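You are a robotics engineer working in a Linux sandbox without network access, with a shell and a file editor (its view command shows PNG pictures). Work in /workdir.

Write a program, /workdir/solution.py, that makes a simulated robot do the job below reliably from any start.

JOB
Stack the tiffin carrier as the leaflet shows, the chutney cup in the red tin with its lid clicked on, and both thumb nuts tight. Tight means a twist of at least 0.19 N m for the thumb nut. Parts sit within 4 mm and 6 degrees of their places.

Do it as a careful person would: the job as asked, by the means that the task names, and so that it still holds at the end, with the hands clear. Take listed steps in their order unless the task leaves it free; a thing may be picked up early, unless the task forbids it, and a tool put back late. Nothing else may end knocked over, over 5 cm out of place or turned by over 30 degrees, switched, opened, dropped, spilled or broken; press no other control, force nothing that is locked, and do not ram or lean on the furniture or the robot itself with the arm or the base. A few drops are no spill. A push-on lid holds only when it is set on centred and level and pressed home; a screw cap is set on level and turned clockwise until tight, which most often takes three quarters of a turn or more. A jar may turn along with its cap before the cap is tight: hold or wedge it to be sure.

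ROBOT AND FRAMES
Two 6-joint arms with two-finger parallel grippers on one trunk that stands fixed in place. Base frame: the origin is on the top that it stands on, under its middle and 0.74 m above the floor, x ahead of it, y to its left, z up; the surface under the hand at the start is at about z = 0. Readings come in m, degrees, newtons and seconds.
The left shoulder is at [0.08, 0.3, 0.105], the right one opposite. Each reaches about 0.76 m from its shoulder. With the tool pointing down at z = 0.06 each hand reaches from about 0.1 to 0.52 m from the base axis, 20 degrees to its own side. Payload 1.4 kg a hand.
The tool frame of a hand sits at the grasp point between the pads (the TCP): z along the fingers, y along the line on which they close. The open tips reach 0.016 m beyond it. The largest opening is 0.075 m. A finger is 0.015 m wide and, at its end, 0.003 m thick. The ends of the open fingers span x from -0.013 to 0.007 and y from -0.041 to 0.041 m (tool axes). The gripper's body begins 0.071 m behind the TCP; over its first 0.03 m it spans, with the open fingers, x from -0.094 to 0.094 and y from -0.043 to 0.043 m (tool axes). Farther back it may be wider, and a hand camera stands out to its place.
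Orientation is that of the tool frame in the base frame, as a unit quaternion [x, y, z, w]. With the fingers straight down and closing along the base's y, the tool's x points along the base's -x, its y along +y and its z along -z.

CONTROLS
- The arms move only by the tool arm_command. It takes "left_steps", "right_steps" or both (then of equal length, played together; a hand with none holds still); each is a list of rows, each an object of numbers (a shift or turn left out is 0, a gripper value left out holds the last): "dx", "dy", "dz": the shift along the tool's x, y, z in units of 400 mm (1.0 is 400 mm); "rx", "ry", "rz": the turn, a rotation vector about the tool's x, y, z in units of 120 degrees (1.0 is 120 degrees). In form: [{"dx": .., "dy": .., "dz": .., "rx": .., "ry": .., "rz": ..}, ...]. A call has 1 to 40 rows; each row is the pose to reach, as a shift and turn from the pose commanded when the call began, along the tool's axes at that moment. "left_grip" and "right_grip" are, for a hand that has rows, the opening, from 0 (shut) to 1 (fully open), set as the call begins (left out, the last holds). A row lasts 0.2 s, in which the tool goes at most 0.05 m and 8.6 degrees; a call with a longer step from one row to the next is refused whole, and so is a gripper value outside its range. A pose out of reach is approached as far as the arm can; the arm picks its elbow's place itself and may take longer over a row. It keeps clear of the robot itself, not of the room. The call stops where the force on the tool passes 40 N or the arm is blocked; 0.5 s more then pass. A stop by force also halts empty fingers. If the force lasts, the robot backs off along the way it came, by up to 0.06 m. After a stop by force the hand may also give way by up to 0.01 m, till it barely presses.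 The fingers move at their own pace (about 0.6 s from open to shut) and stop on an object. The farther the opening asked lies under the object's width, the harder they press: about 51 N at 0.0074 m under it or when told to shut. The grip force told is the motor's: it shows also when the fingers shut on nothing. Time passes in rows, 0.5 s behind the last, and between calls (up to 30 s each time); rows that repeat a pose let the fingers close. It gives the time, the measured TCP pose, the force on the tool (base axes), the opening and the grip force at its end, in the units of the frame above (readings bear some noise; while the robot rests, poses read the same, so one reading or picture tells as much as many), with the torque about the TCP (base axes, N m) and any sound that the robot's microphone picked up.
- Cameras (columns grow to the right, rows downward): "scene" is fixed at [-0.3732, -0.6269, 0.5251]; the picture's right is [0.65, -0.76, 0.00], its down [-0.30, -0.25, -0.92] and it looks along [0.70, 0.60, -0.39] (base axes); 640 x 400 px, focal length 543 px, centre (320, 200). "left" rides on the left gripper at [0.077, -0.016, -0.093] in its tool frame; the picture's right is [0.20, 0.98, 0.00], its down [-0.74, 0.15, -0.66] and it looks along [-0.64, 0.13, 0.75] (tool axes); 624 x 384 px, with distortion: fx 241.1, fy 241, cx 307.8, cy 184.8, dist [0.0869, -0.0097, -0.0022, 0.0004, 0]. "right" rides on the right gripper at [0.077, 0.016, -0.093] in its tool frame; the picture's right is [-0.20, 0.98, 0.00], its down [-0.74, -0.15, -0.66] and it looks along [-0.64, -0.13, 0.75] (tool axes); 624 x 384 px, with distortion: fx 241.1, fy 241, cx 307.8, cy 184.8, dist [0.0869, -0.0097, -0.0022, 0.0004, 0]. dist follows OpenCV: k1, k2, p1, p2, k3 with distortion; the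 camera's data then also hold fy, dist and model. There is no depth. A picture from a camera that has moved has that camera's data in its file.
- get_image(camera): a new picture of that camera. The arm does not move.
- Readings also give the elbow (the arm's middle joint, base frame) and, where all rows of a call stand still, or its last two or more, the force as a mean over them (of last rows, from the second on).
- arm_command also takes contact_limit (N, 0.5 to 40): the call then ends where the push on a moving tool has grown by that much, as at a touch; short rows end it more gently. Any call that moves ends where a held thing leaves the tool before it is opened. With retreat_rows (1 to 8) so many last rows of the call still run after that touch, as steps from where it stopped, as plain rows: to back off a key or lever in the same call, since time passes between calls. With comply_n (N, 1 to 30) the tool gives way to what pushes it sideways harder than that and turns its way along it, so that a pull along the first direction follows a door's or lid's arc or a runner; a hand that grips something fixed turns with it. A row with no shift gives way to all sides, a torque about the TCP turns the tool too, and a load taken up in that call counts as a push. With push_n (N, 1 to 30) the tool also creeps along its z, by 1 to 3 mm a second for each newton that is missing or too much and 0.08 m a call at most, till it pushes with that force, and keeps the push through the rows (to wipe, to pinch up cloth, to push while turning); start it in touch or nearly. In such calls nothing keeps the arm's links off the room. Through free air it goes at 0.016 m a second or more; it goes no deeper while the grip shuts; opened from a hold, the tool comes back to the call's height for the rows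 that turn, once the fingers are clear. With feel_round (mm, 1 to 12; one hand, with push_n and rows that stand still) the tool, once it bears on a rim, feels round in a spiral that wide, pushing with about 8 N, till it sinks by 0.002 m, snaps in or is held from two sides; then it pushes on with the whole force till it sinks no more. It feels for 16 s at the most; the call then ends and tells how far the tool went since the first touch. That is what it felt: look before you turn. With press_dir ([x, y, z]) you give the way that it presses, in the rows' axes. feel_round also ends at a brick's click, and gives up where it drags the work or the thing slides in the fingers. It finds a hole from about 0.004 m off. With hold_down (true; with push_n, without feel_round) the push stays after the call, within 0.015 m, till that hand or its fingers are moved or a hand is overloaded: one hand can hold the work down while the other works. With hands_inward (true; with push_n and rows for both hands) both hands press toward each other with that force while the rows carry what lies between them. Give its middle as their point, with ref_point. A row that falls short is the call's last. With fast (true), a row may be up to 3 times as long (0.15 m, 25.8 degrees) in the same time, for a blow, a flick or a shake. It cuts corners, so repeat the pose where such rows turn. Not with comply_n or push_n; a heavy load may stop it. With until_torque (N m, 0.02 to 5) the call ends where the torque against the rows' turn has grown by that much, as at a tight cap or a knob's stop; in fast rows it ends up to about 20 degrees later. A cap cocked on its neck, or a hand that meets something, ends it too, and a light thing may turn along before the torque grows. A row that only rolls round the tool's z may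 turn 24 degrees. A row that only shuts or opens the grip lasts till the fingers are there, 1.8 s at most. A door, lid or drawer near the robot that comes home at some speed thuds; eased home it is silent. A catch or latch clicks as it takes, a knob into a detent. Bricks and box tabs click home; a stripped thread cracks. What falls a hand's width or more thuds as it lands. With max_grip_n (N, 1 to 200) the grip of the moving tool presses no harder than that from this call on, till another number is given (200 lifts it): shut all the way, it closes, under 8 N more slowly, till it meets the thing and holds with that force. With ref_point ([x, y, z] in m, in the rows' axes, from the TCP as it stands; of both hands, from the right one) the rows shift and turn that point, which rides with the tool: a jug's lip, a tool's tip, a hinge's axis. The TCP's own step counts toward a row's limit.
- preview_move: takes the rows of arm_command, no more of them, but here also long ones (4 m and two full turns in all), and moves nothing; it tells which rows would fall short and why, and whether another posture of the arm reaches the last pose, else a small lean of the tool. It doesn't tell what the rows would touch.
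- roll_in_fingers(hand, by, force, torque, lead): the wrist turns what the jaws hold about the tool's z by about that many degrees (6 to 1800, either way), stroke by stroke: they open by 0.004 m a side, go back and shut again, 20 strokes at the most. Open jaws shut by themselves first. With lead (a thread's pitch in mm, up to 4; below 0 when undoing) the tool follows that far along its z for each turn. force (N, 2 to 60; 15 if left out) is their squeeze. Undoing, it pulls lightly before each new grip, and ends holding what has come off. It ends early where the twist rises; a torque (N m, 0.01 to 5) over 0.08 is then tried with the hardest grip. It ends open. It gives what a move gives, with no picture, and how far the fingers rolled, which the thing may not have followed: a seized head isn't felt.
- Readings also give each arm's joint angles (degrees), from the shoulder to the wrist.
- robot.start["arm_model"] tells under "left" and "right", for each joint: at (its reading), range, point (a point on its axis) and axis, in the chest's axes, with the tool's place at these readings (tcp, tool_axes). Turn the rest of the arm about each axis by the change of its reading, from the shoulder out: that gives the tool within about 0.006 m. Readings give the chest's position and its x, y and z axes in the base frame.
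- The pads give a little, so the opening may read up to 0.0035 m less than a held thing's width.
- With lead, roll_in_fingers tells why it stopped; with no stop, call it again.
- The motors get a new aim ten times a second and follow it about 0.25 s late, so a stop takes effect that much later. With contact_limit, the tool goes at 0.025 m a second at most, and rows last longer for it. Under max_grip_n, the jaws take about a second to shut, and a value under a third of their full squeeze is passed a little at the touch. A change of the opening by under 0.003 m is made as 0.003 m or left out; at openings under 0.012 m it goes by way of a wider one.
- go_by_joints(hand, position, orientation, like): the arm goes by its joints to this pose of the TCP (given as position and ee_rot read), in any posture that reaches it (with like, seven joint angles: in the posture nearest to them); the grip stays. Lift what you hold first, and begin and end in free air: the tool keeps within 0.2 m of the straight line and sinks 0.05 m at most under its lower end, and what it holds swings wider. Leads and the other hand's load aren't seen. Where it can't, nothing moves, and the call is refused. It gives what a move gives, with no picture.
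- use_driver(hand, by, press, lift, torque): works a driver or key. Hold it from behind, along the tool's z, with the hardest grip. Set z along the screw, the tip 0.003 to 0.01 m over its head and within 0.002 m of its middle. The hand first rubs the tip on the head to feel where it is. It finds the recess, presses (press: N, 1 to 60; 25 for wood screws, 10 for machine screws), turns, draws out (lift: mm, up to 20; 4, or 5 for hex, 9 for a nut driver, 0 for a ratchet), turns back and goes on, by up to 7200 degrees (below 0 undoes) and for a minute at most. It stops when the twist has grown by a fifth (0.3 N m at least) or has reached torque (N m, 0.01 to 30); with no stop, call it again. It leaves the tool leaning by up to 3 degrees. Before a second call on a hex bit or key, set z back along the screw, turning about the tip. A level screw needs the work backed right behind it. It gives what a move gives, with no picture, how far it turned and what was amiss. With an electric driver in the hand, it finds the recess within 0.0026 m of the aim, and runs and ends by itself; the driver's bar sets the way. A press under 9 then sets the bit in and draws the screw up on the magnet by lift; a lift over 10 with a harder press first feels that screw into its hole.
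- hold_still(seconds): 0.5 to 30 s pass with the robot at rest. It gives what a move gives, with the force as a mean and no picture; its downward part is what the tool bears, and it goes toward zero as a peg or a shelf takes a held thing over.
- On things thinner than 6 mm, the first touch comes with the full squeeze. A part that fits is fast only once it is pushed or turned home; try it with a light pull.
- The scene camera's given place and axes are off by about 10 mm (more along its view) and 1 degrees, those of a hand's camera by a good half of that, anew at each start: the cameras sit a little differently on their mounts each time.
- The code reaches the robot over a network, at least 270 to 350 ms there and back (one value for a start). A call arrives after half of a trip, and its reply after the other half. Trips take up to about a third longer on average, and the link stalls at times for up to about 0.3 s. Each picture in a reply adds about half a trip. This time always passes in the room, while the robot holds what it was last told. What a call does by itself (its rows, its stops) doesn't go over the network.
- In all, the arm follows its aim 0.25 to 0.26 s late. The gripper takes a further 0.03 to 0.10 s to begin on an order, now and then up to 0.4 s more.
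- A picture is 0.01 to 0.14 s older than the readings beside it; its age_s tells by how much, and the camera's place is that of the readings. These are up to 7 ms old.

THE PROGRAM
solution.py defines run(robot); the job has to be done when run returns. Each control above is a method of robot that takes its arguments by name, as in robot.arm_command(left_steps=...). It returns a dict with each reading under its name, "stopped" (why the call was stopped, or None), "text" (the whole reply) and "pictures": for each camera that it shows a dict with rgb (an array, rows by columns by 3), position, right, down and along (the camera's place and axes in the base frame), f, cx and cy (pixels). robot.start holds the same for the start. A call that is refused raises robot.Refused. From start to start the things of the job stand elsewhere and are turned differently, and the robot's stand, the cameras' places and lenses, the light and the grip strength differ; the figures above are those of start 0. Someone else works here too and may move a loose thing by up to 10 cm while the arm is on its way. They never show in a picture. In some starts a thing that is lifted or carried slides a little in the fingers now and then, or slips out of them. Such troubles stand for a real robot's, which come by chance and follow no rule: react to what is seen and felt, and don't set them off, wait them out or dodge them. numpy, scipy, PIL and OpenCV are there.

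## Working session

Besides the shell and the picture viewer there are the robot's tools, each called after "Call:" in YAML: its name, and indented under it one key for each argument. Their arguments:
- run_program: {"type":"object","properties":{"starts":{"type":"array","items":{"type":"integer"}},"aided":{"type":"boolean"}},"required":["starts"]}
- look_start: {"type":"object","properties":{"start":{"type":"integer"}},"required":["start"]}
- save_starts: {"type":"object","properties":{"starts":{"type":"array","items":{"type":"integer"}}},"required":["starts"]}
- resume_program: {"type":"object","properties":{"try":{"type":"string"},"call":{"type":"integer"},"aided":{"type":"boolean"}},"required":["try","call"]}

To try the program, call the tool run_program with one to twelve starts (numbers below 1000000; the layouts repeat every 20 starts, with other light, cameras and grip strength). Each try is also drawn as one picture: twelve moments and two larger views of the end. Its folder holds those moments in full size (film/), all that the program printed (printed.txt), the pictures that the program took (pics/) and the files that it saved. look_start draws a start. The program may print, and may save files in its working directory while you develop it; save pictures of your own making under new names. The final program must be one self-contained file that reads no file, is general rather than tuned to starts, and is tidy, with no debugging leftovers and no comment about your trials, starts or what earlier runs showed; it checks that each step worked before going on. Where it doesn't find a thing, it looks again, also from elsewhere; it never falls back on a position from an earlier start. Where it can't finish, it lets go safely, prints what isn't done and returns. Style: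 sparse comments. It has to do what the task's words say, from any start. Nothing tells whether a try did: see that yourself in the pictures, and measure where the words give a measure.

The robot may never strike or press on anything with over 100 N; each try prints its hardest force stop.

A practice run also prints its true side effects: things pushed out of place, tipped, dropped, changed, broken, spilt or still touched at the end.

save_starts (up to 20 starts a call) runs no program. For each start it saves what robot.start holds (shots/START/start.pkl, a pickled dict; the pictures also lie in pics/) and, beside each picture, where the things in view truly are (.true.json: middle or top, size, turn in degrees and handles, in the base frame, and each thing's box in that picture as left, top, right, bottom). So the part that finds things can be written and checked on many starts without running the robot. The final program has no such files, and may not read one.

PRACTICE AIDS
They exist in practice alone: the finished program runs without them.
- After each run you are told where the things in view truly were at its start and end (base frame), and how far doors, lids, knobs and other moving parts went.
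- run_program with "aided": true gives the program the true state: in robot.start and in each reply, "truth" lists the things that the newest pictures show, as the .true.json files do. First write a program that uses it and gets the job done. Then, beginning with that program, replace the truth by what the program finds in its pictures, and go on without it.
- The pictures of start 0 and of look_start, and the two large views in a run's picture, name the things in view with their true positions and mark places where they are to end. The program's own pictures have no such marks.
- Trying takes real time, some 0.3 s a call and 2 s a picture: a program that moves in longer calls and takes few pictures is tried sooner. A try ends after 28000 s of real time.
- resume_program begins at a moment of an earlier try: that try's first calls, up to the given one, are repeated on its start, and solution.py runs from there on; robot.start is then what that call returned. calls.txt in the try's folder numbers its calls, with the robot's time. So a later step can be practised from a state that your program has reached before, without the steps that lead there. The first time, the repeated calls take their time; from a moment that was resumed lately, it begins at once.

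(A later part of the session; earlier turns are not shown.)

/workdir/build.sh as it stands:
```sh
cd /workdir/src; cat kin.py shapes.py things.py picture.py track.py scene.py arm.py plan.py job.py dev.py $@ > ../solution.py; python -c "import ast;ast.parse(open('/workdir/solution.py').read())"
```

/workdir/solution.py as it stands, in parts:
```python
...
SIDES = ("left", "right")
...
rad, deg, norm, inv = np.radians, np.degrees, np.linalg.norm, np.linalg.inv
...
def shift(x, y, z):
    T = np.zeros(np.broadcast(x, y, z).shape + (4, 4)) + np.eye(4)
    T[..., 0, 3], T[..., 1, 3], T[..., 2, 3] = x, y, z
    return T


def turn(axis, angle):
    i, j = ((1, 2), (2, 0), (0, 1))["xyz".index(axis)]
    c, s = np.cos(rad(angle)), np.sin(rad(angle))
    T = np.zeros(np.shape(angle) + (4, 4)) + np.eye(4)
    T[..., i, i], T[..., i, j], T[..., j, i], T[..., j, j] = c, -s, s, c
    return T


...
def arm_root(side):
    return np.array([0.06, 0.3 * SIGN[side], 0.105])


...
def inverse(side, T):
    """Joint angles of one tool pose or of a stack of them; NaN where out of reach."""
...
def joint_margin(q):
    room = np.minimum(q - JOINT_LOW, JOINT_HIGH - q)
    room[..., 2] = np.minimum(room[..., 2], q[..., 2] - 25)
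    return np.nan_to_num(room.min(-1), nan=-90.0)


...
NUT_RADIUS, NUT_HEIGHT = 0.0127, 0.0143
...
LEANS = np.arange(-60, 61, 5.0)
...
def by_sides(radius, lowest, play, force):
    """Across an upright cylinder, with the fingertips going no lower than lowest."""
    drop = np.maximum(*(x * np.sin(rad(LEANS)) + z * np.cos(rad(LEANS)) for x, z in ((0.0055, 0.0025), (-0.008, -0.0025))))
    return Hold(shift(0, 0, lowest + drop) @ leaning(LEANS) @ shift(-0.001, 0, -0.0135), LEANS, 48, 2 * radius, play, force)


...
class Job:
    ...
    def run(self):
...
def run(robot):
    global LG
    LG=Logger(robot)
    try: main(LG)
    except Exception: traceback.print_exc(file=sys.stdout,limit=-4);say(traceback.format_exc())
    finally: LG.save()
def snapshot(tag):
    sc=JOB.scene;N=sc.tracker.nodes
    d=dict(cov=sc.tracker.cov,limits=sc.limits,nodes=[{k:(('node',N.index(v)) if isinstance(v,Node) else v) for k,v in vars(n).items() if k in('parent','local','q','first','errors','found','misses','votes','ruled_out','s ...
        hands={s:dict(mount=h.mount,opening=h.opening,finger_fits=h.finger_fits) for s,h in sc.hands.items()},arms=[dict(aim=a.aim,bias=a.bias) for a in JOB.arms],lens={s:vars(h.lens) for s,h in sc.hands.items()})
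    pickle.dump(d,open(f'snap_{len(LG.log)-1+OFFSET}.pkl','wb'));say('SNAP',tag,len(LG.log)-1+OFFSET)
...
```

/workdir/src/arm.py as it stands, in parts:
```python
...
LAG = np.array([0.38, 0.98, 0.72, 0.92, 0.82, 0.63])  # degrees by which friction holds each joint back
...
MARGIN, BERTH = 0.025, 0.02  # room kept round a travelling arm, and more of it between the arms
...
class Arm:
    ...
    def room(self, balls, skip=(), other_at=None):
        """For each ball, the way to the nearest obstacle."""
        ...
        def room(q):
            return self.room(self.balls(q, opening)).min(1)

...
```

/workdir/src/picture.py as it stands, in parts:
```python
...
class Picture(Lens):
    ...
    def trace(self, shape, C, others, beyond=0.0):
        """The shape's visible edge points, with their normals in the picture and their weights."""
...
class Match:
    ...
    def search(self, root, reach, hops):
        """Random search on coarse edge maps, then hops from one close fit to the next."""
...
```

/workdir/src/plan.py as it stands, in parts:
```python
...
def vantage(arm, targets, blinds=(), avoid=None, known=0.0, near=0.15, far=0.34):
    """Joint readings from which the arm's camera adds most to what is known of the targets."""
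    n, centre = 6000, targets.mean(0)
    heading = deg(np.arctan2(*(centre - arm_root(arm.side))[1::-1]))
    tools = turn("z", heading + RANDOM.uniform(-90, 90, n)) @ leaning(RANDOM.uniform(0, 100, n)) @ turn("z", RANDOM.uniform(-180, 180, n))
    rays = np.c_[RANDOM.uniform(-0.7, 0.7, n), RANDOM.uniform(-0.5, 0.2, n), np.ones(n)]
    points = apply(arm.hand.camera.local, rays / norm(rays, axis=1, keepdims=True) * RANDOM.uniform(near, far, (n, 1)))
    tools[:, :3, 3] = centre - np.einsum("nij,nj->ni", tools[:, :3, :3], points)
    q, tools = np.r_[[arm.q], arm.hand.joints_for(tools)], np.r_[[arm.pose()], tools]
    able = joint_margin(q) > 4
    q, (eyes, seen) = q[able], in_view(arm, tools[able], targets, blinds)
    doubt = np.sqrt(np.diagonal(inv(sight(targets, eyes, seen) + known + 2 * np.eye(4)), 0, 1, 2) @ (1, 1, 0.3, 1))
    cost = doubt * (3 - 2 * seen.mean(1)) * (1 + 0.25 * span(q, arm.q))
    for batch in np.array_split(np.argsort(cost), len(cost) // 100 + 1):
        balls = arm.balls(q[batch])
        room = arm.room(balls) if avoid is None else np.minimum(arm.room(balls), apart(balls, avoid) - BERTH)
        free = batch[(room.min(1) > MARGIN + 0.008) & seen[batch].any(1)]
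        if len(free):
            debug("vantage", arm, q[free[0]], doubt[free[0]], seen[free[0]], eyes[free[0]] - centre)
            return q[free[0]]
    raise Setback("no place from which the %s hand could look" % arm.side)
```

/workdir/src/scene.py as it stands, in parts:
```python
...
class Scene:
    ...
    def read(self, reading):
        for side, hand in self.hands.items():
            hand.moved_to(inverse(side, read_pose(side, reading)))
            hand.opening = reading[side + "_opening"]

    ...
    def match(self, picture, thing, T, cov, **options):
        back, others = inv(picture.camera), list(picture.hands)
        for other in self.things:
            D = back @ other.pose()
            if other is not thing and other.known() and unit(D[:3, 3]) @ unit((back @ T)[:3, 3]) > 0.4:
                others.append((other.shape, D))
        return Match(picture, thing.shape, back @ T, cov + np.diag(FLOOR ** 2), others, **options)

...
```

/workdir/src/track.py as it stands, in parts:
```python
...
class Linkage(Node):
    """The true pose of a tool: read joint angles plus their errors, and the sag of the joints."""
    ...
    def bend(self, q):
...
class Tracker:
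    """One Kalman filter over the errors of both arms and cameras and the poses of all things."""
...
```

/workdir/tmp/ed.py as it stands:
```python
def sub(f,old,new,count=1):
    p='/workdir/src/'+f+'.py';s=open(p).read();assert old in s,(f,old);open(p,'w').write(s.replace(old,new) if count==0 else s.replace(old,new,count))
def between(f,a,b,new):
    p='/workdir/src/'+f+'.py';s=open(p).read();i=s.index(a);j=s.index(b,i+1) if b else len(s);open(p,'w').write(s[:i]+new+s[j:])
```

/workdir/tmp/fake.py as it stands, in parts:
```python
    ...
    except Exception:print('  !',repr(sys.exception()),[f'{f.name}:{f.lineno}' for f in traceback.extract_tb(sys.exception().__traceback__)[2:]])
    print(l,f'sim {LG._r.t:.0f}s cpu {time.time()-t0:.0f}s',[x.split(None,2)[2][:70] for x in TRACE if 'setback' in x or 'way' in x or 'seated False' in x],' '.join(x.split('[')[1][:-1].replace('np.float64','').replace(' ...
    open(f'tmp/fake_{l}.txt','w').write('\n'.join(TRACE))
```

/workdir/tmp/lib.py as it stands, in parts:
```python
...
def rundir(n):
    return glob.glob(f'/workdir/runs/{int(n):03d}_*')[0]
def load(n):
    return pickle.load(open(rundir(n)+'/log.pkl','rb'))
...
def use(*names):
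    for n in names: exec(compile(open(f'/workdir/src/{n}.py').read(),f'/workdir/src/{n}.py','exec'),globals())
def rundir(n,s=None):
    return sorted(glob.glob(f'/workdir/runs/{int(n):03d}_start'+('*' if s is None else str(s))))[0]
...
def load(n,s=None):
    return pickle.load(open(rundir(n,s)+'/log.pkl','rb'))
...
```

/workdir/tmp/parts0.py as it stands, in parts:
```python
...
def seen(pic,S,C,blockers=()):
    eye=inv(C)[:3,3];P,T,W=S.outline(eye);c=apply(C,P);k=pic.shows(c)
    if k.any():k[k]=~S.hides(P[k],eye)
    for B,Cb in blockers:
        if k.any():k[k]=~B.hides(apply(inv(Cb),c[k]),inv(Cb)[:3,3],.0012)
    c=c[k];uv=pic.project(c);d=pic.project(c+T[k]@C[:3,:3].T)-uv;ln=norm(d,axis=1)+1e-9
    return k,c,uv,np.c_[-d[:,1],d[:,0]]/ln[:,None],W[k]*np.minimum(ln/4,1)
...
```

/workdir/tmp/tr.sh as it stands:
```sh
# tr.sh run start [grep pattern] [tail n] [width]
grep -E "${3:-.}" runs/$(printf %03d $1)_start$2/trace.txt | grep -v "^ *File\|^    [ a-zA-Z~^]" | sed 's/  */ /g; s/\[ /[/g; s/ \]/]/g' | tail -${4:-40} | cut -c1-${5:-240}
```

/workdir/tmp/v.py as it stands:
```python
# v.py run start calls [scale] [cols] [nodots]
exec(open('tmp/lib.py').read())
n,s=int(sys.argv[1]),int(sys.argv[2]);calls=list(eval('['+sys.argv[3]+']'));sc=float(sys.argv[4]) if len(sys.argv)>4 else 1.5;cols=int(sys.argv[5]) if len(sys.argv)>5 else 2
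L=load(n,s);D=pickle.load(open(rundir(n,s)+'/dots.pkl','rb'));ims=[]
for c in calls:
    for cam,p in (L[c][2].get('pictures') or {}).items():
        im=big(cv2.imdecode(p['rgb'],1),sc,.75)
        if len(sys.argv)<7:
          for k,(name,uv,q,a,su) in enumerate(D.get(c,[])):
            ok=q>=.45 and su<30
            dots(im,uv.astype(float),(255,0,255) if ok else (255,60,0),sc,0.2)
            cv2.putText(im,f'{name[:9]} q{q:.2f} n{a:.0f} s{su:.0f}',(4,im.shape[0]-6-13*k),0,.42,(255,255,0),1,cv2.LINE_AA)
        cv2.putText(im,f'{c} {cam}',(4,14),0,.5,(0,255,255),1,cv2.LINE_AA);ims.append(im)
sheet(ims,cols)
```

```bash
cd /workdir; cat > tmp/e1.py <<'EOF'
exec(open('tmp/ed.py').read())
sub('plan','n, centre = 6000,','n, centre = 12000,')
sub('plan','free = batch[(room.min(1) > MARGIN + 0.008) & seen[batch].any(1)]','free = batch[room.min(1) > MARGIN + 0.005]')
EOF
python tmp/e1.py; export OMP_NUM_THREADS=1; python tmp/fake.py "0,2,4,5" > tmp/o1 2>&1 & python tmp/fake.py "7,9,10,18" > tmp/o2 2>&1; wait; cat tmp/o1 tmp/o2 | cut -c1-300; sh build.sh
```

```text
0 sim 555s cpu 7s [] inf/1.49 1.39/inf 3.69/1.49 1.02/inf 0.62/inf 2.13/4.58 7.83/0.82 13.94/1.44 | doubt 0.50 0.25 0.47 0.26 0.43 0.25 0.32 0.25 1.28 1.28 0.71 0.50 0.21 0.19 0.41 0.31
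2 sim 577s cpu 9s [] inf/1.46 1.12/11.25 4.11/1.39 1.24/inf 0.61/inf 2.16/4.58 3.69/0.89 inf/1.53 | doubt 0.65 0.53 0.30 0.25 0.46 0.26 0.32 0.24 1.28 1.28 0.75 0.64 0.28 0.26 0.41 0.20
4 sim 554s cpu 9s [] inf/1.13 2.56/5.4 inf/2.18 1.14/4.75 0.61/0.79 2.13/2.34 inf/0.75 inf/1.34 | doubt 0.27 0.23 0.30 0.24 0.21 0.17 0.23 0.18 1.28 1.28 0.57 0.34 0.29 0.29 0.55 0.23
5 sim 549s cpu 8s [] inf/1.49 1.39/7.35 5.95/1.4 1.0/inf 0.49/1.36 2.13/3.39 6.63/0.49 inf/1.32 | doubt 0.43 0.30 0.44 0.23 0.41 0.26 0.34 0.26 1.28 1.28 0.34 0.29 0.22 0.18 0.40 0.30
7 sim 579s cpu 11s [] inf/1.39 1.81/3.6 inf/1.64 1.59/3.75 1.5/0.49 2.27/2.14 inf/0.49 inf/1.33 | doubt 0.42 0.23 0.40 0.25 0.39 0.24 0.25 0.19 1.28 1.28 0.36 0.33 0.24 0.21 0.46 0.36
9 sim 565s cpu 8s [] inf/1.49 1.47/inf 4.25/1.49 0.92/inf 0.49/3.29 2.13/4.13 3.53/0.53 16.12/1.34 | doubt 0.51 0.35 0.47 0.28 0.36 0.22 0.29 0.23 1.28 1.28 0.34 0.30 0.20 0.17 0.50 0.36
10 sim 595s cpu 15s [] inf/1.14 1.26/7.57 5.88/1.24 1.39/inf 0.87/1.97 2.16/3.27 inf/0.49 inf/1.41 | doubt 0.67 0.38 0.61 0.25 0.38 0.29 0.39 0.32 1.28 1.28 0.62 0.34 0.25 0.24 0.47 0.21
18 sim 574s cpu 10s [] inf/1.46 1.09/3.45 inf/1.72 1.56/3.1 0.65/0.49 2.16/2.14 inf/0.89 inf/1.39 | doubt 0.50 0.26 0.40 0.24 0.39 0.25 0.31 0.26 1.28 1.28 0.69 0.47 0.23 0.20 0.46 0.35
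```

Call:
run_program:
  starts: [5,3,7,1]
  aided: true

```text
start 5: the program ran to its end; ended at 1002 s after 424 calls; force stops 0; side effects: none; picture: runs/014_start5/film.png
truly, at the start (base frame, m): tiffin frame middle [0.286, -0.025, 0.106], turned -11.0 degrees; green tiffin tin middle [0.395, -0.395, 0.028], turned -84.0 degrees; blue tiffin tin middle [0.226, 0.269, 0.029], turned 157.0 degrees; yellow tiffin tin middle [0.246, -0.221, 0.028], turned -91.0 degrees; red tiffin tin middle [0.392, 0.27, 0.028], turned -84.0 degrees; chutney cup middle [0.445, 0.116, 0.016], turned -10.0 degrees; tiffin lid middle [0.39, -0.217, 0.017], turned -92.0 degrees; tiffin handle middle [0.251, -0.399, 0.025], turned -80.0 degrees; chutney cup lid middle [0.343, 0.142, 0.009], turned -73.0 degrees; thumb nut middle [0.27, 0.135, 0.011], turned -90.0 degrees; thumb nut middle [0.213, 0.135, 0.011], turned -90.0 degrees; large tiffin tray middle [0.32, -0.307, 0.006], turned -88.0 degrees; small tiffin tray middle [0.32, 0.225, 0.006], turned -90.0 degrees; tiffin leaflet middle [0.586, 0.263, 0.133], turned -89.0 degrees
truly, at the end (base frame, m): tiffin frame middle [0.294, -0.022, 0.106], turned -9.0 degrees; green tiffin tin middle [0.294, -0.022, 0.029], turned -11.0 degrees; blue tiffin tin middle [0.295, -0.021, 0.071], turned 171.0 degrees; yellow tiffin tin middle [0.296, -0.022, 0.113], turned -9.0 degrees; red tiffin tin middle [0.294, -0.023, 0.155], turned 170.0 degrees; tiffin lid middle [0.295, -0.022, 0.186], turned -9.0 degrees; tiffin handle middle [0.296, -0.023, 0.219], turned -10.0 degrees; thumb nut middle [0.27, 0.135, 0.011], turned -90.0 degrees; thumb nut middle [0.213, 0.135, 0.011], turned -90.0 degrees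; small tiffin tray middle [0.32, 0.225, 0.006], turned -90.0 degrees; large tiffin tray middle [0.32, -0.307, 0.006], turned -88.0 degrees; tiffin leaflet middle [0.586, 0.263, 0.133], turned -89.0 degrees

start 3: the program ran to its end; ended at 686 s after 279 calls; force stops 0; side effects: none; picture: runs/014_start3/film.png
truly, at the start (base frame, m): tiffin frame middle [0.356, -0.091, 0.106], turned -85.0 degrees; green tiffin tin middle [0.445, -0.482, 0.028], turned -84.0 degrees; blue tiffin tin middle [0.296, 0.21, 0.028], turned -98.0 degrees; yellow tiffin tin middle [0.296, -0.308, 0.028], turned -91.0 degrees; red tiffin tin middle [0.439, 0.203, 0.028], turned -87.0 degrees; chutney cup middle [0.455, 0.067, 0.016], turned -93.0 degrees; tiffin lid middle [0.434, -0.275, 0.017], turned 81.0 degrees; tiffin handle middle [0.301, -0.486, 0.025], turned -80.0 degrees; chutney cup lid middle [0.375, 0.071, 0.009], turned -93.0 degrees; thumb nut middle [0.31, 0.074, 0.011], turned -93.0 degrees; thumb nut middle [0.253, 0.077, 0.011], turned -93.0 degrees; large tiffin tray middle [0.37, -0.394, 0.006], turned -88.0 degrees; small tiffin tray middle [0.365, 0.162, 0.006], turned -93.0 degrees; tiffin leaflet middle [0.64, 0.22, 0.133], turned -90.0 degrees; roti cloth middle [0.206, 0.631, 0.013], its own corners [[0.13, 0.636, 0.001], [0.206, 0.678, 0.001], [0.332, 0.682, 0.001], [0.219, 0.58, 0.001]], 30% lying open
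truly, at the end (base frame, m): tiffin frame middle [0.357, -0.089, 0.106], turned -86.0 degrees; green tiffin tin middle [0.357, -0.088, 0.029], turned -86.0 degrees; blue tiffin tin middle [0.357, -0.089, 0.071], turned -86.0 degrees; yellow tiffin tin middle [0.357, -0.089, 0.113], turned -86.0 degrees; red tiffin tin middle [0.358, -0.091, 0.155], turned -86.0 degrees; chutney cup middle [0.357, -0.09, 0.151], turned -90.0 degrees; tiffin lid middle [0.434, -0.275, 0.017], turned 81.0 degrees; tiffin handle middle [0.301, -0.486, 0.025], turned -80.0 degrees; chutney cup lid middle [0.365, 0.053, 0.009], turned -95.0 degrees; thumb nut middle [0.31, 0.074, 0.011], turned -93.0 degrees; thumb nut middle [0.253, 0.077, 0.011], turned -93.0 degrees; small tiffin tray middle [0.365, 0.162, 0.006], turned -93.0 degrees; tiffin leaflet middle [0.64, 0.22, 0.133], turned -90.0 degrees; roti cloth middle [0.206, 0.631, 0.013], its own corners [[0.13, 0.636, 0.001], [0.206, 0.678, 0.001], [0.332, 0.682, 0.001], [0.219, 0.58, 0.001]], 30% lying open
Traceback (most recent call last):
  File "solution.py", line 1196, in slide
    self.play(np.r_[path, np.repeat(path[-1:], rest, 0)], opening)
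    ~~~~~~~~~^^^^^^^^^^^^^^^^^^^^^^^^^^^^^^^^^^^^^^^^^^^^^^^^^^^^^
  File "solution.py", line 1172, in play
    self.send(forward(self.side, np.array(aims)), opening, **options)
    ~~~~~~~~~^^^^^^^^^^^^^^^^^^^^^^^^^^^^^^^^^^^^^^^^^^^^^^^^^^^^^^^^
  File "solution.py", line 1157, in send
    self.take(self.robot.arm_command(**options))
    ~~~~~~~~~^^^^^^^^^^^^^^^^^^^^^^^^^^^^^^^^^^^
  File "solution.py", line 1130, in take
    raise Setback("the %s arm was stopped: %s" % (self.side, reading["stopped"] or "out of reach"))
<run_path>.Setback: the right arm was stopped: stopped in row 7 (right hand): the held thing left the tool; the commanded pose is now the measured one

start 7: the program ran to its end; ended at 1011 s after 433 calls; force stops 0; side effects: none; picture: runs/014_start7/film.png
truly, at the start (base frame, m): tiffin frame middle [0.325, -0.129, 0.106], turned 149.0 degrees; green tiffin tin middle [0.392, -0.52, 0.028], turned -86.0 degrees; blue tiffin tin middle [0.248, 0.17, 0.028], turned -95.0 degrees; yellow tiffin tin middle [0.241, -0.383, 0.028], turned 78.0 degrees; red tiffin tin middle [0.392, 0.17, 0.028], turned -84.0 degrees; chutney cup middle [0.442, 0.03, 0.016], turned -26.0 degrees; tiffin lid middle [0.415, -0.351, 0.017], turned 179.0 degrees; tiffin handle middle [0.238, -0.548, 0.025], turned 137.0 degrees; chutney cup lid middle [0.335, 0.035, 0.009], turned -90.0 degrees; thumb nut middle [0.253, 0.002, 0.011], turned 100.0 degrees; thumb nut middle [0.187, 0.02, 0.011], turned -168.0 degrees; large tiffin tray middle [0.32, -0.43, 0.006], turned -90.0 degrees; small tiffin tray middle [0.32, 0.125, 0.006], turned -90.0 degrees; tiffin leaflet middle [0.594, 0.117, 0.133], turned -91.0 degrees; roti cloth middle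 [0.156, 0.581, 0.013], its own corners [[0.08, 0.586, 0.001], [0.156, 0.628, 0.001], [0.282, 0.632, 0.001], [0.169, 0.53, 0.001]], 30% lying open
truly, at the end (base frame, m): tiffin frame middle [0.338, -0.125, 0.106], turned 150.0 degrees; green tiffin tin middle [0.338, -0.124, 0.029], turned -30.0 degrees; blue tiffin tin middle [0.338, -0.126, 0.071], turned -30.0 degrees; yellow tiffin tin middle [0.338, -0.124, 0.113], turned 151.0 degrees; red tiffin tin middle [0.339, -0.126, 0.155], turned -30.0 degrees; tiffin lid middle [0.338, -0.124, 0.186], turned -30.0 degrees; tiffin handle middle [0.337, -0.124, 0.219], turned 150.0 degrees; thumb nut middle [0.253, 0.002, 0.011], turned 100.0 degrees; thumb nut middle [0.187, 0.02, 0.011], turned -168.0 degrees; small tiffin tray middle [0.32, 0.125, 0.006], turned -90.0 degrees; tiffin leaflet middle [0.594, 0.117, 0.133], turned -91.0 degrees; mould tray middle [0.55, 0.1, 0.723], turned -90.0 degrees; large tiffin tray middle [0.32, -0.43, 0.006], turned -90.0 degrees

start 1: the program ran to its end; ended at 249 s after 87 calls; force stops 0; side effects: none; picture: runs/014_start1/film.png
truly, at the start (base frame, m): tiffin frame middle [0.428, -0.07, 0.106], turned 178.0 degrees; green tiffin tin middle [0.433, -0.465, 0.028], turned -89.0 degrees; blue tiffin tin middle [0.298, 0.22, 0.028], turned -95.0 degrees; yellow tiffin tin middle [0.298, -0.28, 0.028], turned -96.0 degrees; red tiffin tin middle [0.442, 0.22, 0.028], turned -84.0 degrees; chutney cup middle [0.465, 0.085, 0.016], turned -90.0 degrees; tiffin lid middle [0.442, -0.287, 0.017], turned -97.0 degrees; tiffin handle middle [0.29, -0.458, 0.025], turned -85.0 degrees; chutney cup lid middle [0.385, 0.085, 0.009], turned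 -90.0 degrees; thumb nut middle [0.32, 0.085, 0.011], turned -90.0 degrees; thumb nut middle [0.277, 0.073, 0.011], turned -172.0 degrees; large tiffin tray middle [0.366, -0.371, 0.006], turned -93.0 degrees; small tiffin tray middle [0.37, 0.175, 0.006], turned -90.0 degrees; tiffin leaflet middle [0.638, 0.248, 0.133], turned -91.0 degrees; roti cloth middle [0.206, 0.631, 0.013], its own corners [[0.13, 0.636, 0.001], [0.206, 0.678, 0.001], [0.332, 0.682, 0.001], [0.219, 0.58, 0.001]], 30% lying open
truly, at the end (base frame, m): tiffin frame middle [0.428, -0.07, 0.106], turned 178.0 degrees; green tiffin tin middle [0.43, -0.069, 0.029], turned -2.0 degrees; blue tiffin tin middle [0.291, 0.233, 0.028], turned -87.0 degrees; yellow tiffin tin middle [0.298, -0.28, 0.028], turned -96.0 degrees; red tiffin tin middle [0.442, 0.22, 0.028], turned -84.0 degrees; chutney cup middle [0.465, 0.085, 0.016], turned -90.0 degrees; tiffin lid middle [0.442, -0.287, 0.017], turned -97.0 degrees; tiffin handle middle [0.29, -0.458, 0.025], turned -85.0 degrees; chutney cup lid middle [0.385, 0.085, 0.009], turned -90.0 degrees; thumb nut middle [0.32, 0.085, 0.011], turned -90.0 degrees; thumb nut middle [0.277, 0.073, 0.011], turned -172.0 degrees; small tiffin tray middle [0.37, 0.175, 0.006], turned -90.0 degrees; tiffin leaflet middle [0.638, 0.248, 0.133], turned -91.0 degrees; large tiffin tray middle [0.366, -0.371, 0.006], turned -93.0 degrees; roti cloth middle [0.206, 0.631, 0.013], its own corners [[0.13, 0.636, 0.001], [0.206, 0.678, 0.001], [0.332, 0.682, 0.001], [0.219, 0.58, 0.001]], 30% lying open
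Traceback (most recent call last):
  File "solution.py", line 1196, in slide
    self.play(np.r_[path, np.repeat(path[-1:], rest, 0)], opening)
    ~~~~~~~~~^^^^^^^^^^^^^^^^^^^^^^^^^^^^^^^^^^^^^^^^^^^^^^^^^^^^^
  File "solution.py", line 1172, in play
    self.send(forward(self.side, np.array(aims)), opening, **options)
    ~~~~~~~~~^^^^^^^^^^^^^^^^^^^^^^^^^^^^^^^^^^^^^^^^^^^^^^^^^^^^^^^^
  File "solution.py", line 1157, in send
    self.take(self.robot.arm_command(**options))
    ~~~~~~~~~^^^^^^^^^^^^^^^^^^^^^^^^^^^^^^^^^^^
  File "solution.py", line 1130, in take
    raise Setback("the %s arm was stopped: %s" % (self.side, reading["stopped"] or "out of reach"))
<run_path>.Setback: the left arm was stopped: stopped in row 7 (left hand): the held thing left the tool; the commanded pose is now the measured one
```

```bash
cd /workdir; cat > tmp/sum.py <<'EOF'
# sum.py run [starts] : one line per step
import sys,glob,re
for d in sorted(glob.glob(f'runs/{int(sys.argv[1]):03d}_start*')):
    if len(sys.argv)>2 and d.split('start')[1] not in sys.argv[2].split(','):continue
    L=[l for l in open(d+'/trace.txt').read().split('\n') if re.match(r' *\d+ +[\d.]+ ',l)];print('==',d)
    idx=[i for i,l in enumerate(L) if ' SNAP ' in l]+[len(L)]
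    for a,b in zip(idx,idx[1:]):
        S=L[a:b];c=lambda w:sum(w in l for l in S);t=lambda l:float(l.split()[1])
        g=[l for l in S if ' grasp ' in l];ins=[l for l in S if ' inspect ' in l];f=lambda s:re.sub(r'\[ +','[',re.sub(' +',' ',s)).replace(' ]',']')
        extra=[f(l.split(None,2)[2])[:70] for l in S if any(w in l for w in(' setback ',' TEXT ',' refound ',' unseen ',' short ','seated False',' note '))]
        print(f"{L[a].split('SNAP ')[1]:22s}{t(S[-1])-t(S[0]):4.0f}s",g[-1].split()[3][0] if g else '-',f"insp{c(' inspect ')} van{c(' vantage ')} jump{c(' jump ')} miss{c(' miss ')}",'g',f(re.search(r'off (\[.*?\])',g[-1])[1]) if g else '',f(re.search(r'rel (\[.*?\])',ins[-1])[1]) if ins else '',*extra)
EOF
python tmp/sum.py 14
```

```text
== runs/014_start1
green tin 33           117s r insp9 van2 jump0 miss0 g [1.4 -1. 0.6 0. 0.1 -0.3] [2. 3.2 6.6 0.5 -0.9 -1.7] seated False
blue tin 77             29s l insp0 van0 jump0 miss0 g [-0.5 -0.9 -0.9 0.1 0.2 -0.1]  short left 0.009958841185731482 2.3362969836779564 time_s: 247.6 setback the left arm was stopped: stopped in row 7 (left hand): the he
== runs/014_start3
green tin 33           116s r insp10 van2 jump0 miss0 g [0.1 0.1 -0.7 -0.2 0.1 0.] [-0.7 0.4 6.8 1.9 -0.4 0.1]
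blue tin 78            111s l insp11 van2 jump2 miss0 g [0.2 -1.5 1.4 0.6 -0. -0.5] [1. -2.9 46.8 -0.3 -0.2 -1.5] seated False
yellow tin 125         116s r insp11 van2 jump1 miss0 g [-0.2 0. -1. -0. 0. 0.3] [-0.2 0.5 89. 0. -0.6 -0.3]
red tin 174            124s l insp12 van2 jump0 miss3 g [0.1 -1.7 0.2 0.3 -0.1 0.3] [1.4 0.1 130.7 0.2 0.1 0.2]
chutney cup 228         84s r insp8 van2 jump0 miss1 g [-0.4 -0.8 -0.2 0.1 -0.2 0.1] [1.6 -0. 6.4 -1.3 1.7 -0.1]
cup lid 267             33s r insp0 van0 jump0 miss0 g [-3.7 1.5 -5.3 -0.8 0. 0.6]  short right 0.006220082189560251 0.8639375597328751 time_s: 684.4 setback the right arm was stopped: stopped in row 7 (right hand): the 
== runs/014_start5
green tin 33           123s r insp9 van2 jump1 miss1 g [-0.2 -1.1 0.3 0.4 0. -0.4] [-1.7 2.5 7.5 -0. 0.6 -1.6] seated False
blue tin 75            104s l insp10 van2 jump1 miss1 g [-0.5 -1.3 0.6 0.3 0. -0.1] [2.5 -1.5 49.4 -2. -2.4 -0.] seated False
yellow tin 120          97s r insp8 van2 jump0 miss0 g [-0.9 0.1 -0.1 0.1 -0.3 0.2] [-2.6 -0.7 88.4 -1.1 0.2 0.9]
red tin 160            125s l insp14 van2 jump0 miss4 g [-0.7 0.2 -0.6 0.4 -0. 0.1] [-0.7 1.3 130.3 0. 0.1 0.]
chutney cup 218        115s l insp12 van2 jump1 miss1 g [1. 0.2 -0.6 -0.5 -0. 0.1] [-1. 0. 8. -0.3 0.9 -0.1] refound chutney cup [402. 150. 4. 0. 0.] [402, 150, 4, 28, -12, 0] setback the chutney cup has been moved
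cup lid 270            160s l insp13 van2 jump0 miss0 g [-1.3 -0.2 0.5 0.1 0. 0.2] [0.9 -0.1 17.1 -1.5 0.4 -0.1] TEXT heard: snap
tiffin lid 341          77s r insp7 van2 jump1 miss1 g [-0.4 -0.5 -0.3 0.1 -0.2 -0.1] [-0.9 -0.2 173.4 0.3 -0. 0.]
handle 375              98s r insp12 van2 jump0 miss9 g [-1.4 0.3 1.5 -0.4 -0.2 0.] [-1.5 0.9 196.1 1. 0.1 -0.3]
== runs/014_start7
green tin 33           125s r insp9 van2 jump4 miss1 g [2.3 -0. -0.1 -0.1 0.5 0.4] [-2.9 1.4 5.8 2.4 -1.3 -3.1] seated False
blue tin 77            105s l insp11 van2 jump1 miss0 g [-0.5 -2. 1.5 0.1 -0. 0.1] [-6. 2.4 53.4 0.9 2.3 0.1] seated False
yellow tin 124         117s r insp11 van2 jump1 miss1 g [0.8 -1.5 1. 0.1 0.1 -0.1] [-0.6 -2.9 89.2 -0.3 0.1 0.1] refound yellow tin [254. -412. 4. 77.5 0.] [252, -411, 4, 52, 78, 0] setback the yellow tin has been moved
red tin 175            111s l insp12 van2 jump0 miss23 g [-0.6 -0.6 -1. -0.1 -0.1 0.] [1.7 0. 130.1 -0.6 0.6 0.6]
chutney cup 228        120s r insp12 van2 jump10 miss1 g [-0.1 0.7 -0.8 -0.5 -0.3 0.1] [0.6 1.5 8.1 1.7 0.9 0.1]
cup lid 281            153s r insp10 van2 jump2 miss0 g [-0.3 0.9 -0.7 -0.2 -0.1 -0.4] [-0.5 -0.1 17.2 -0.4 -1.6 0.] TEXT heard: snap
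tiffin lid 349          90s r insp8 van2 jump1 miss0 g [0.4 0.4 -0.5 -0.2 0.2 0.2] [-0.4 -0.8 172.4 0. -0.3 -0.1]
handle 389              88s r insp9 van2 jump0 miss0 g [-1.1 -2.3 -1.6 0. -0. 0.1] [1.6 -1.5 197.3 -0.7 0.2 0.7]
```

```bash
cd /workdir; grep -A14 "SNAP cup lid" runs/014_start3/trace.txt | sed 's/  */ /g; s/\[ /[/g; s/ \]/]/g' | cut -c1-200; grep -A22 " short " runs/014_start1/trace.txt | cut -c1-150 | head -12; grep -B8 -A22 "pressed" runs/014_start5/trace.txt | grep -E "pressed|inspect|force|heard|play" | sed 's/  */ /g; s/\[ /[/g; s/ \]/]/g' | cut -c1-230 | head -24;  grep "pressed" runs/014_start7/trace.txt | cut -c1-40
```

```text
 267 652.9 SNAP cup lid 267
 267 652.9 choose cup lid [np.float64(2.41), np.float64(2.1)]
 268 660.9 play r [57. 43. 49. 74. 30. 69.] err [-0.08 -0.24 1.39 -0.62 -0.31 0.05] s [-1 1 1 -1 1 1] mm [-1.3 -1.5 -4.8] bias [-0.15 -0.19 -0.02 0.06 -0. 0.19]
 270 666.6 play r [56. 42. 63. 62. 30. 69.] err [0. 0.57 0.41 -0.46 0.03 0.02] s [1 1 1 -1 -1 1] mm [-0.1 -0.3 -6.4] bias [-0.15 -0.19 -0.02 0.06 -0. 0.19]
 272 671.2 play r [56. 42. 62. 62. 30. 69.] err [-0.2 -0.1 0.02 0.12 -0.08 0.07] s [1 1 1 -1 -1 1] mm [0.9 -1.3 0.6] bias [-0.15 -0.59 -0.31 0.38 -0.02 0.18]
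 274 675.9 play r [57. 42. 62. 63. 30. 69.] err [-0.18 -0.18 -0.35 0.31 0.19 0.02] s [1 1 1 -1 -1 1] mm [1.8 -1. 3.2] bias [-0.01 -0.52 -0.32 0.3 0.03 0.13]
 276 679.3 play r [57. 43. 68. 56. 30. 69.] err [-0.12 -0.84 0.03 -0.15 -0.34 0.07] s [1 1 1 -1 -1 1] mm [0.9 1.3 6.6] bias [0.12 -0.39 -0.08 0.08 -0.1 0.11]
 276 679.3 grasp right cup lid off [-3.7 1.5 -5.3 -0.8 0. 0.6] lean 30 open 66.5 [376.8 71.2 3.6 0. 0.2] [375, 71, 4, 14, -93, 0]
 278 684.4 short right 0.006220082189560251 0.8639375597328751 time_s: 684.4
left_position: [0.2089, 0.4247, 0.3089]
left_ee_rot: [-0.323, 0.881, 0.119, 0.324]
left_contact_force: [-0.4, 0.5, 0.3]
left_torque: [-0.01, 0.02, 0.01]
left_opening: 0.0137
left_grip_force: 0.2
  86  247.6 short left 0.009958841185731482 2.3362969836779564 time_s: 247.6
left_position: [0.2645, 0.2628, 0.1032]
left_ee_rot: [-0.276, 0.862, 0.097, 0.414]
left_contact_force: [-0.1, -0.1, 0.0]
left_mean force: [-0.04, 0.51, -2.8]
left_torque: [-0.01, -0.01, 0.01]
left_opening: 0.0
left_grip_force: 35.2
left_joint angles: [36.3, -36.8, 0.0, 142.0, 49.8, 135.2, 61.3]
left_elbow: [-0.052, 0.382, 0.316]
right_position: [0.431, -0.1202, 0.2775]
right_ee_rot: 
 306 754.4 play l [-53. 11. 83. 59. -1. -5.] err [-0.13 -0.52 0.39 -0.63 -0.25 0.08] s [0 1 -1 1 -1 0] mm [0.3 -0.6 1.9] bias [-0.12 -0.51 0.43 -0.17 -0.19 -0.01]
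 308 754.4 inspect cup lid rel [0.5 0.2 18.2 -0.7 0. 0.1] sd [0.3 0.4 0.3 0.7 0.8 2.8] keys [0.5 18.2] | est [294.5 -22.7 157.8 65.1 0.9] [293, -22, 157, 168, -8, 1] | base [294. -23.1 139.6 -32.5 1.6] [293, -22, 139, 163, -48, 0]
 310 760.0 play l [-54. 16. 60. 77. -1. -5.] err [0.08 -0.4 0.17 0.31 0.11 0.16] s [0 1 -1 1 0 0] mm [-1.3 2.3 1.3] bias [-0.12 -0.51 0.43 -0.17 -0.19 -0.01]
 312 760.0 inspect cup lid rel [0.7 0.2 18.3 -1.1 0. 0.1] sd [0.3 0.4 0.4 0.9 1.1 3.] keys [0.8 18.3] | est [294.8 -22.6 157.8 65.1 0.6] [293, -22, 158, 168, -8, 0] | base [294.2 -23.2 139.6 -32.6 1.6] [293, -22, 139, 163, -47, 0]
 313 764.2 play l [-53. 14. 66. 71. 2. 2.] err [-0.36 0.08 0.07 0.04 -0.39 -0.38] s [1 -1 1 -1 1 1] mm [-1.4 -0.9 -1.] bias [-0.12 -0.51 0.43 -0.17 -0.19 -0.01]
 314 769.1 play l [-53. 10. 80. 60. 2. 2.] err [0.05 -0.1 0.33 -0.1 -0.18 0.23] s [1 -1 1 -1 -1 1] mm [0.4 1.2 -1.1] bias [-0.12 -0.51 0.43 -0.17 -0.19 -0.01]
 316 773.7 play l [-53. 10. 80. 60. 2. 2.] err [-0.24 0.07 -0.12 0.08 -0.33 -0.23] s [1 -1 1 -1 -1 1] mm [-0.6 -0.6 0.1] bias [-0.16 -0.44 0.2 -0.1 -0.07 -0.17]
 318 777.0 play l [-53. 10. 83. 58. 2. 2.] err [-0.01 -0.23 0.28 -0.51 0.47 -0.09] s [1 -1 1 -1 1 1] mm [-0.7 -1.6 0.6] bias [0. -0.49 0.29 -0.16 0.16 -0.01]
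 319 780.5 pressed 15 time_s: 780.5
left_contact_force: [-1.3, 1.8, -0.2]
left_grip_force: 39.7
right_contact_force: [0.3, 0.0, -1.1]
right_grip_force: 0.1
 320 782.3 play l [-53. 10. 79. 60. 2. 2.] err [0.08 -0.19 0.04 0.43 0.04 0.12] s [0 1 -1 1 0 0] mm [-0.9 2. 0.4] bias [0. -0.49 0.29 -0.16 0.16 -0.01]
 322 782.3 inspect cup lid rel [0.8 0.4 18.2 -1.6 0.4 0.1] sd [0.3 0.4 0.4 0.8 0.9 2.9] keys [0.9 18.2] | est [294.8 -22.3 157.7 65.1 0.5] [293, -21, 158, 168, -8, 0] | base [294.3 -23.1 139.6 -32.4 1.6] [293, -22, 139, 163, -47, 
 323 787.9 play l [-53. 10. 80. 60. 2. 2.] err [0.12 -0.15 0.24 -0.21 0.08 0.02] s [1 -1 1 -1 -1 1] mm [0.4 0.5 -0.1] bias [0. -0.49 0.29 -0.16 0.16 -0.01]
 325 792.5 play l [-53. 10. 80. 60. 2. 2.] err [0.12 0.15 -0.34 0.25 0.38 0.12] s [1 -1 1 -1 -1 1] mm [-0. -0.3 0.6] bias [-0.08 -0.39 0.12 -0.01 0.11 -0.03]
 327 795.8 play l [-53. 10. 83. 58. 2. 2.] err [-0.29 -0.36 0.41 -0.59 -0.19 -0.11] s [-1 -1 1 -1 -1 0] mm [-0.9 -1.4 0.8] bias [-0.16 -0.49 0.35 -0.19 -0.15 -0.11]
 327 799.6 TEXT heard: snap
 328 799.6 pressed 25 time_s: 799.6
left_contact_force: [-0.6, 1.0, 1.4]
left_grip_force: 39.6
right_contact_force: [0.5, -0.7, -0.1]
right_grip_force: 0.2
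 327  787.4 pressed 15 time_s: 787.4
 336  806.4 pressed 25 time_s: 806.4
 345  825.1 pressed 36 time_s: 825.1
```

```bash
cd /workdir; python - <<'EOF'
exec(open('tmp/lib.py').read())
for s,calls in((1,range(83,88)),(3,range(274,280))):
    L=load(14,s)
    for c in calls:
        n,k,r,_=L[c]
        if n!='get_image':print(s,c,n,{x:(len(v) if 'steps' in x else v) for x,v in k.items() if x not in('position','orientation','like')},r['time_s'],[(r[h+'_opening'],r[h+'_grip_force'],r[h+'_position'][2]) for h in('left','right')],r.get('sound'),r.get('heard'))
print([k for k in L[c][2]])
L=load(14,5);print([(c,[ (k,v) for k,v in L[c][2].items() if 'snap' in str(v) and k!='text']) for c in range(len(L)) if 'snap' in L[c][2]['text']])
EOF
python tmp/v.py 14 3 "270,272,274" 1.0 3
```

```text
1 84 arm_command {'left_steps': 7} 243.2 [(0.0244, 0.1, 0.0475), (0.0128, 0.2, 0.277)] None None
1 85 arm_command {'max_grip_n': 200, 'left_grip': 0.0, 'left_steps': 1} 244.6 [(0.0036, 49.7, 0.0473), (0.0128, 0.1, 0.2772)] None None
1 86 arm_command {'left_steps': 7} 247.6 [(0.0, 35.2, 0.1032), (0.0128, 0.0, 0.2775)] None None
1 87 go_by_joints {'hand': 'left'} 248.7 [(0.0, 35.5, 0.1031), (0.0128, 0.0, 0.2775)] None None
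3 274 arm_command {'right_steps': 14} 675.9 [(0.0137, 0.0, 0.309), (0.0665, 0.0, 0.064)] None None
3 276 arm_command {'right_steps': 8} 679.3 [(0.0137, 0.0, 0.309), (0.0665, 0.1, 0.0373)] None None
3 277 arm_command {'max_grip_n': 15, 'right_grip': 0.0, 'right_steps': 1} 681.6 [(0.0137, 0.0, 0.3089), (0.0494, 14.6, 0.0362)] None None
3 278 arm_command {'right_steps': 9} 684.4 [(0.0137, 0.2, 0.3089), (0.0298, 0.0, 0.1123)] None None
3 279 go_by_joints {'hand': 'right'} 685.5 [(0.0137, 0.0, 0.3089), (0.0139, 0.2, 0.1123)] None None
['stopped', 'text', 'time_s', 'left_position', 'left_ee_rot', 'left_contact_force', 'left_torque', 'left_opening', 'left_grip_force', 'left_joint angles', 'left_elbow', 'right_position', 'right_ee_rot', 'right_contact_force', 'right_torque', 'right_opening', 'right_grip_force', 'right_joint angles', 'right_elbow', 'chest position', 'chest axes', 'truth', 'pictures']
[(328, [('heard', 'snap')])]Traceback (most recent call last):
  File "/workdir/tmp/v.py", line 14, in <module>
    sheet(ims,cols)
    ~~~~~^^^^^^^^^^
  File "<string>", line 17, in sheet
ValueError: max() iterable argument is empty
```

```bash
cd /workdir; export OMP_NUM_THREADS=1; cat > tmp/endsnap.py <<'EOF'
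# endsnap.py run start : replays the run with the solution file given and snapshots its end
exec(open('tmp/lib.py').read());exec(compile(open(sys.argv[3]).read(),'sol','exec'))
import os,shutil
class Rep:
    Refused=KeyError
    def __init__(s,L):s.L=L;s.i=0;s.start=L[0][2]
    def __getattr__(s,n):
        def f(**k):
            s.i+=1;name,_,r,_=s.L[s.i];assert name==n,(name,n,s.i);r=dict(r)
            if r.get('pictures'):r['pictures']={c:dict(p,rgb=cv2.imdecode(p['rgb'],1)) for c,p in r['pictures'].items()}
            return r
        return f
L=load(sys.argv[1],sys.argv[2]);d=rundir(sys.argv[1],sys.argv[2]);os.makedirs('tmp/rep'+sys.argv[2],exist_ok=True);os.chdir('tmp/rep'+sys.argv[2])
import cProfile;cProfile.run('run(Rep(L))','prof');snapshot('end');shutil.copy(f'snap_{len(LG.log)-1}.pkl',d);print('done',len(LG.log)-1)
EOF
cp solution.py tmp/sol14.py; (python tmp/endsnap.py 14 5 tmp/sol14.py > tmp/o5 2>&1 &) ; (python tmp/endsnap.py 14 7 tmp/sol14.py > tmp/o7 2>&1 &); cat > tmp/k1.py <<'EOF'
exec(open('tmp/lib.py').read());use('kin','shapes','things','picture','track','scene','arm','plan')
h=by_sides(NUT_RADIUS,.005,.008,20);yaws=np.arange(-180,180,5.)
for p in((.23,-.02),(.3,-.02),(.36,-.02),(.43,-.05),(.49,-.07),(.3,-.12),(.3,-.22),(.38,-.18),(.38,.06)):
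    out=[]
    for side in SIDES:
        head=deg(np.arctan2(p[1]-arm_root(side)[1],p[0]-.06));o=[]
        for lean in(0,5,10,15,20,25,30,40):
            T=shift(*p,.208)@turn('z',head+yaws)@h.poses[0,list(LEANS).index(lean)];ok=joint_margin(inverse(side,T))>2
            o.append(f'{lean}:'+(f'{yaws[ok].min():.0f}..{yaws[ok].max():.0f}'+('*' if np.ptp(yaws[ok])>5*ok.sum() else '') if ok.any() else '-'))
        print(p,side[0],' '.join(o))
EOF
python tmp/k1.py
```

```text
(0.23, -0.02) l 0:- 5:- 10:- 15:- 20:-25..25 25:-45..45 30:-50..50 40:-60..60
(0.23, -0.02) r 0:- 5:- 10:- 15:- 20:-35..35 25:-50..50 30:-55..55 40:-60..60
(0.3, -0.02) l 0:- 5:- 10:- 15:- 20:- 25:-35..35 30:-45..45 40:-60..60
(0.3, -0.02) r 0:- 5:- 10:- 15:- 20:-25..25 25:-45..45 30:-50..50 40:-60..60
(0.36, -0.02) l 0:- 5:- 10:- 15:- 20:- 25:-10..10 30:-35..35 40:-55..55
(0.36, -0.02) r 0:- 5:- 10:- 15:- 20:- 25:-30..30 30:-45..45 40:-55..55
(0.43, -0.05) l 0:- 5:- 10:- 15:- 20:- 25:- 30:- 40:-30..30
(0.43, -0.05) r 0:- 5:- 10:- 15:- 20:- 25:- 30:-35..35 40:-50..50
(0.49, -0.07) l 0:- 5:- 10:- 15:- 20:- 25:- 30:- 40:-
(0.49, -0.07) r 0:- 5:- 10:- 15:- 20:- 25:- 30:- 40:-40..40
(0.3, -0.12) l 0:- 5:- 10:- 15:- 20:- 25:- 30:- 40:-45..45
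(0.3, -0.12) r 0:- 5:- 10:- 15:- 20:-40..40 25:-50..50 30:-55..55 40:-60..60
(0.3, -0.22) l 0:- 5:- 10:- 15:- 20:- 25:- 30:- 40:-
(0.3, -0.22) r 0:- 5:- 10:- 15:-5..5 20:-35..35 25:-45..45 30:-50..50 40:-55..55
(0.38, -0.18) l 0:- 5:- 10:- 15:- 20:- 25:- 30:- 40:-
(0.38, -0.18) r 0:- 5:- 10:- 15:- 20:-35..35 25:-45..45 30:-55..55 40:-60..60
(0.38, 0.06) l 0:- 5:- 10:- 15:- 20:- 25:-35..35 30:-45..45 40:-60..60
(0.38, 0.06) r 0:- 5:- 10:- 15:- 20:- 25:- 30:- 40:-45..45
```

```bash
cd /workdir; cat > tmp/fr.py <<'EOF'
# regress the joint errors of all plays on friction and load terms
exec(open('tmp/lib.py').read());use('kin','shapes','things','picture','track','scene','arm')
import re
def grav(side,q):
    l=Linkage(Tracker(),side,q);l.errors=np.r_[np.zeros(9),1,1];return l.bend(q)
ALL={}
for d in glob.glob('runs/014_*')+glob.glob('runs/013_*'):
    held=False
    for l in open(d+'/trace.txt'):
        if ' play ' not in l:continue
        v=[np.array(x.split(),float) for x in re.findall(r'\[(.*?)\]',l)];side='left' if ' play l' in l else 'right'
        if len(v)==5:ALL.setdefault((d.split('/')[1],side),[]).append((v[0],v[1],v[2],v[4],grav(side,v[0])))
for j in range(6):
    print('joint',j,'LAG',LAG[j])
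    for k,R in sorted(ALL.items()):
        if len(R)<40 or '013' in k[0]:continue
        q,e,s,b,g=(np.array(x)[:,j] for x in zip(*R));y=e-b-s*LAG[j];m=(s!=0)&(np.abs(e)<1.5)
        X=np.c_[-s,-s*np.abs(g),np.ones(len(s)),g][m];y=y[m];c=np.linalg.solve(X.T@X+np.diag([0,1e-3,0,1e-3]),X.T@y)
        print('  ',k[0][4:],k[1][0],m.sum(),'lag %.2f +%.3f|g|  off %.2f %+.3fg'%tuple(c),'|g| %.1f..%.1f'%(np.abs(g).min(),np.abs(g).max()),'rms %.2f -> %.2f'%(np.sqrt(np.mean(e[m]**2)),np.std(y-X@c)))
EOF
export OMP_NUM_THREADS=1; python tmp/fr.py | awk '/joint/ || (NR%2==0)'
```

```text
joint 0 LAG 0.38
   start3 l 36 lag 0.34 +0.000|g|  off -0.06 +0.000g |g| 0.0..0.0 rms 0.13 -> 0.11
   start5 l 76 lag 0.36 +0.000|g|  off 0.07 +0.000g |g| 0.0..0.0 rms 0.14 -> 0.13
   start7 l 44 lag 0.32 +0.000|g|  off 0.05 +0.000g |g| 0.0..0.0 rms 0.19 -> 0.16
joint 1 LAG 0.98
   start3 r 65 lag 0.34 +0.120|g|  off -0.13 +0.070g |g| 0.7..11.1 rms 0.51 -> 0.26
   start5 r 71 lag 0.32 +0.134|g|  off -0.10 +0.025g |g| 0.1..6.6 rms 0.42 -> 0.22
   start7 r 118 lag 0.37 +0.119|g|  off -0.14 +0.039g |g| 0.0..10.1 rms 0.35 -> 0.26
joint 2 LAG 0.72
   start3 l 46 lag 0.40 +0.132|g|  off 0.43 -0.065g |g| 4.1..5.4 rms 0.48 -> 0.29
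   start5 l 97 lag 0.30 +0.103|g|  off 0.27 -0.073g |g| 4.2..5.3 rms 0.34 -> 0.24
   start7 l 53 lag 1.30 +-0.093|g|  off 1.52 -0.274g |g| 4.1..5.7 rms 0.43 -> 0.34
joint 3 LAG 0.92
   start3 r 64 lag 0.70 +0.418|g|  off -0.08 +0.238g |g| 0.0..1.4 rms 0.30 -> 0.25
   start5 r 71 lag 0.60 +0.422|g|  off -0.13 +0.421g |g| 0.2..1.1 rms 0.37 -> 0.30
   start7 r 116 lag 0.55 +0.535|g|  off -0.25 +0.208g |g| 0.0..1.3 rms 0.35 -> 0.29
joint 4 LAG 0.82
   start3 l 38 lag 0.55 +1.183|g|  off -0.01 +0.239g |g| 0.0..0.4 rms 0.24 -> 0.16
   start5 l 78 lag 0.67 +0.939|g|  off 0.19 +0.898g |g| 0.0..0.4 rms 0.32 -> 0.25
   start7 l 44 lag 0.53 +1.234|g|  off 0.05 +0.546g |g| 0.0..0.4 rms 0.29 -> 0.19
joint 5 LAG 0.63
   start3 r 53 lag 0.82 +0.000|g|  off 0.14 +0.000g |g| 0.0..0.0 rms 0.23 -> 0.16
   start5 r 57 lag 0.53 +0.000|g|  off -0.20 +0.000g |g| 0.0..0.0 rms 0.30 -> 0.21
   start7 r 92 lag 0.61 +0.000|g|  off -0.08 +0.000g |g| 0.0..0.0 rms 0.22 -> 0.19
```

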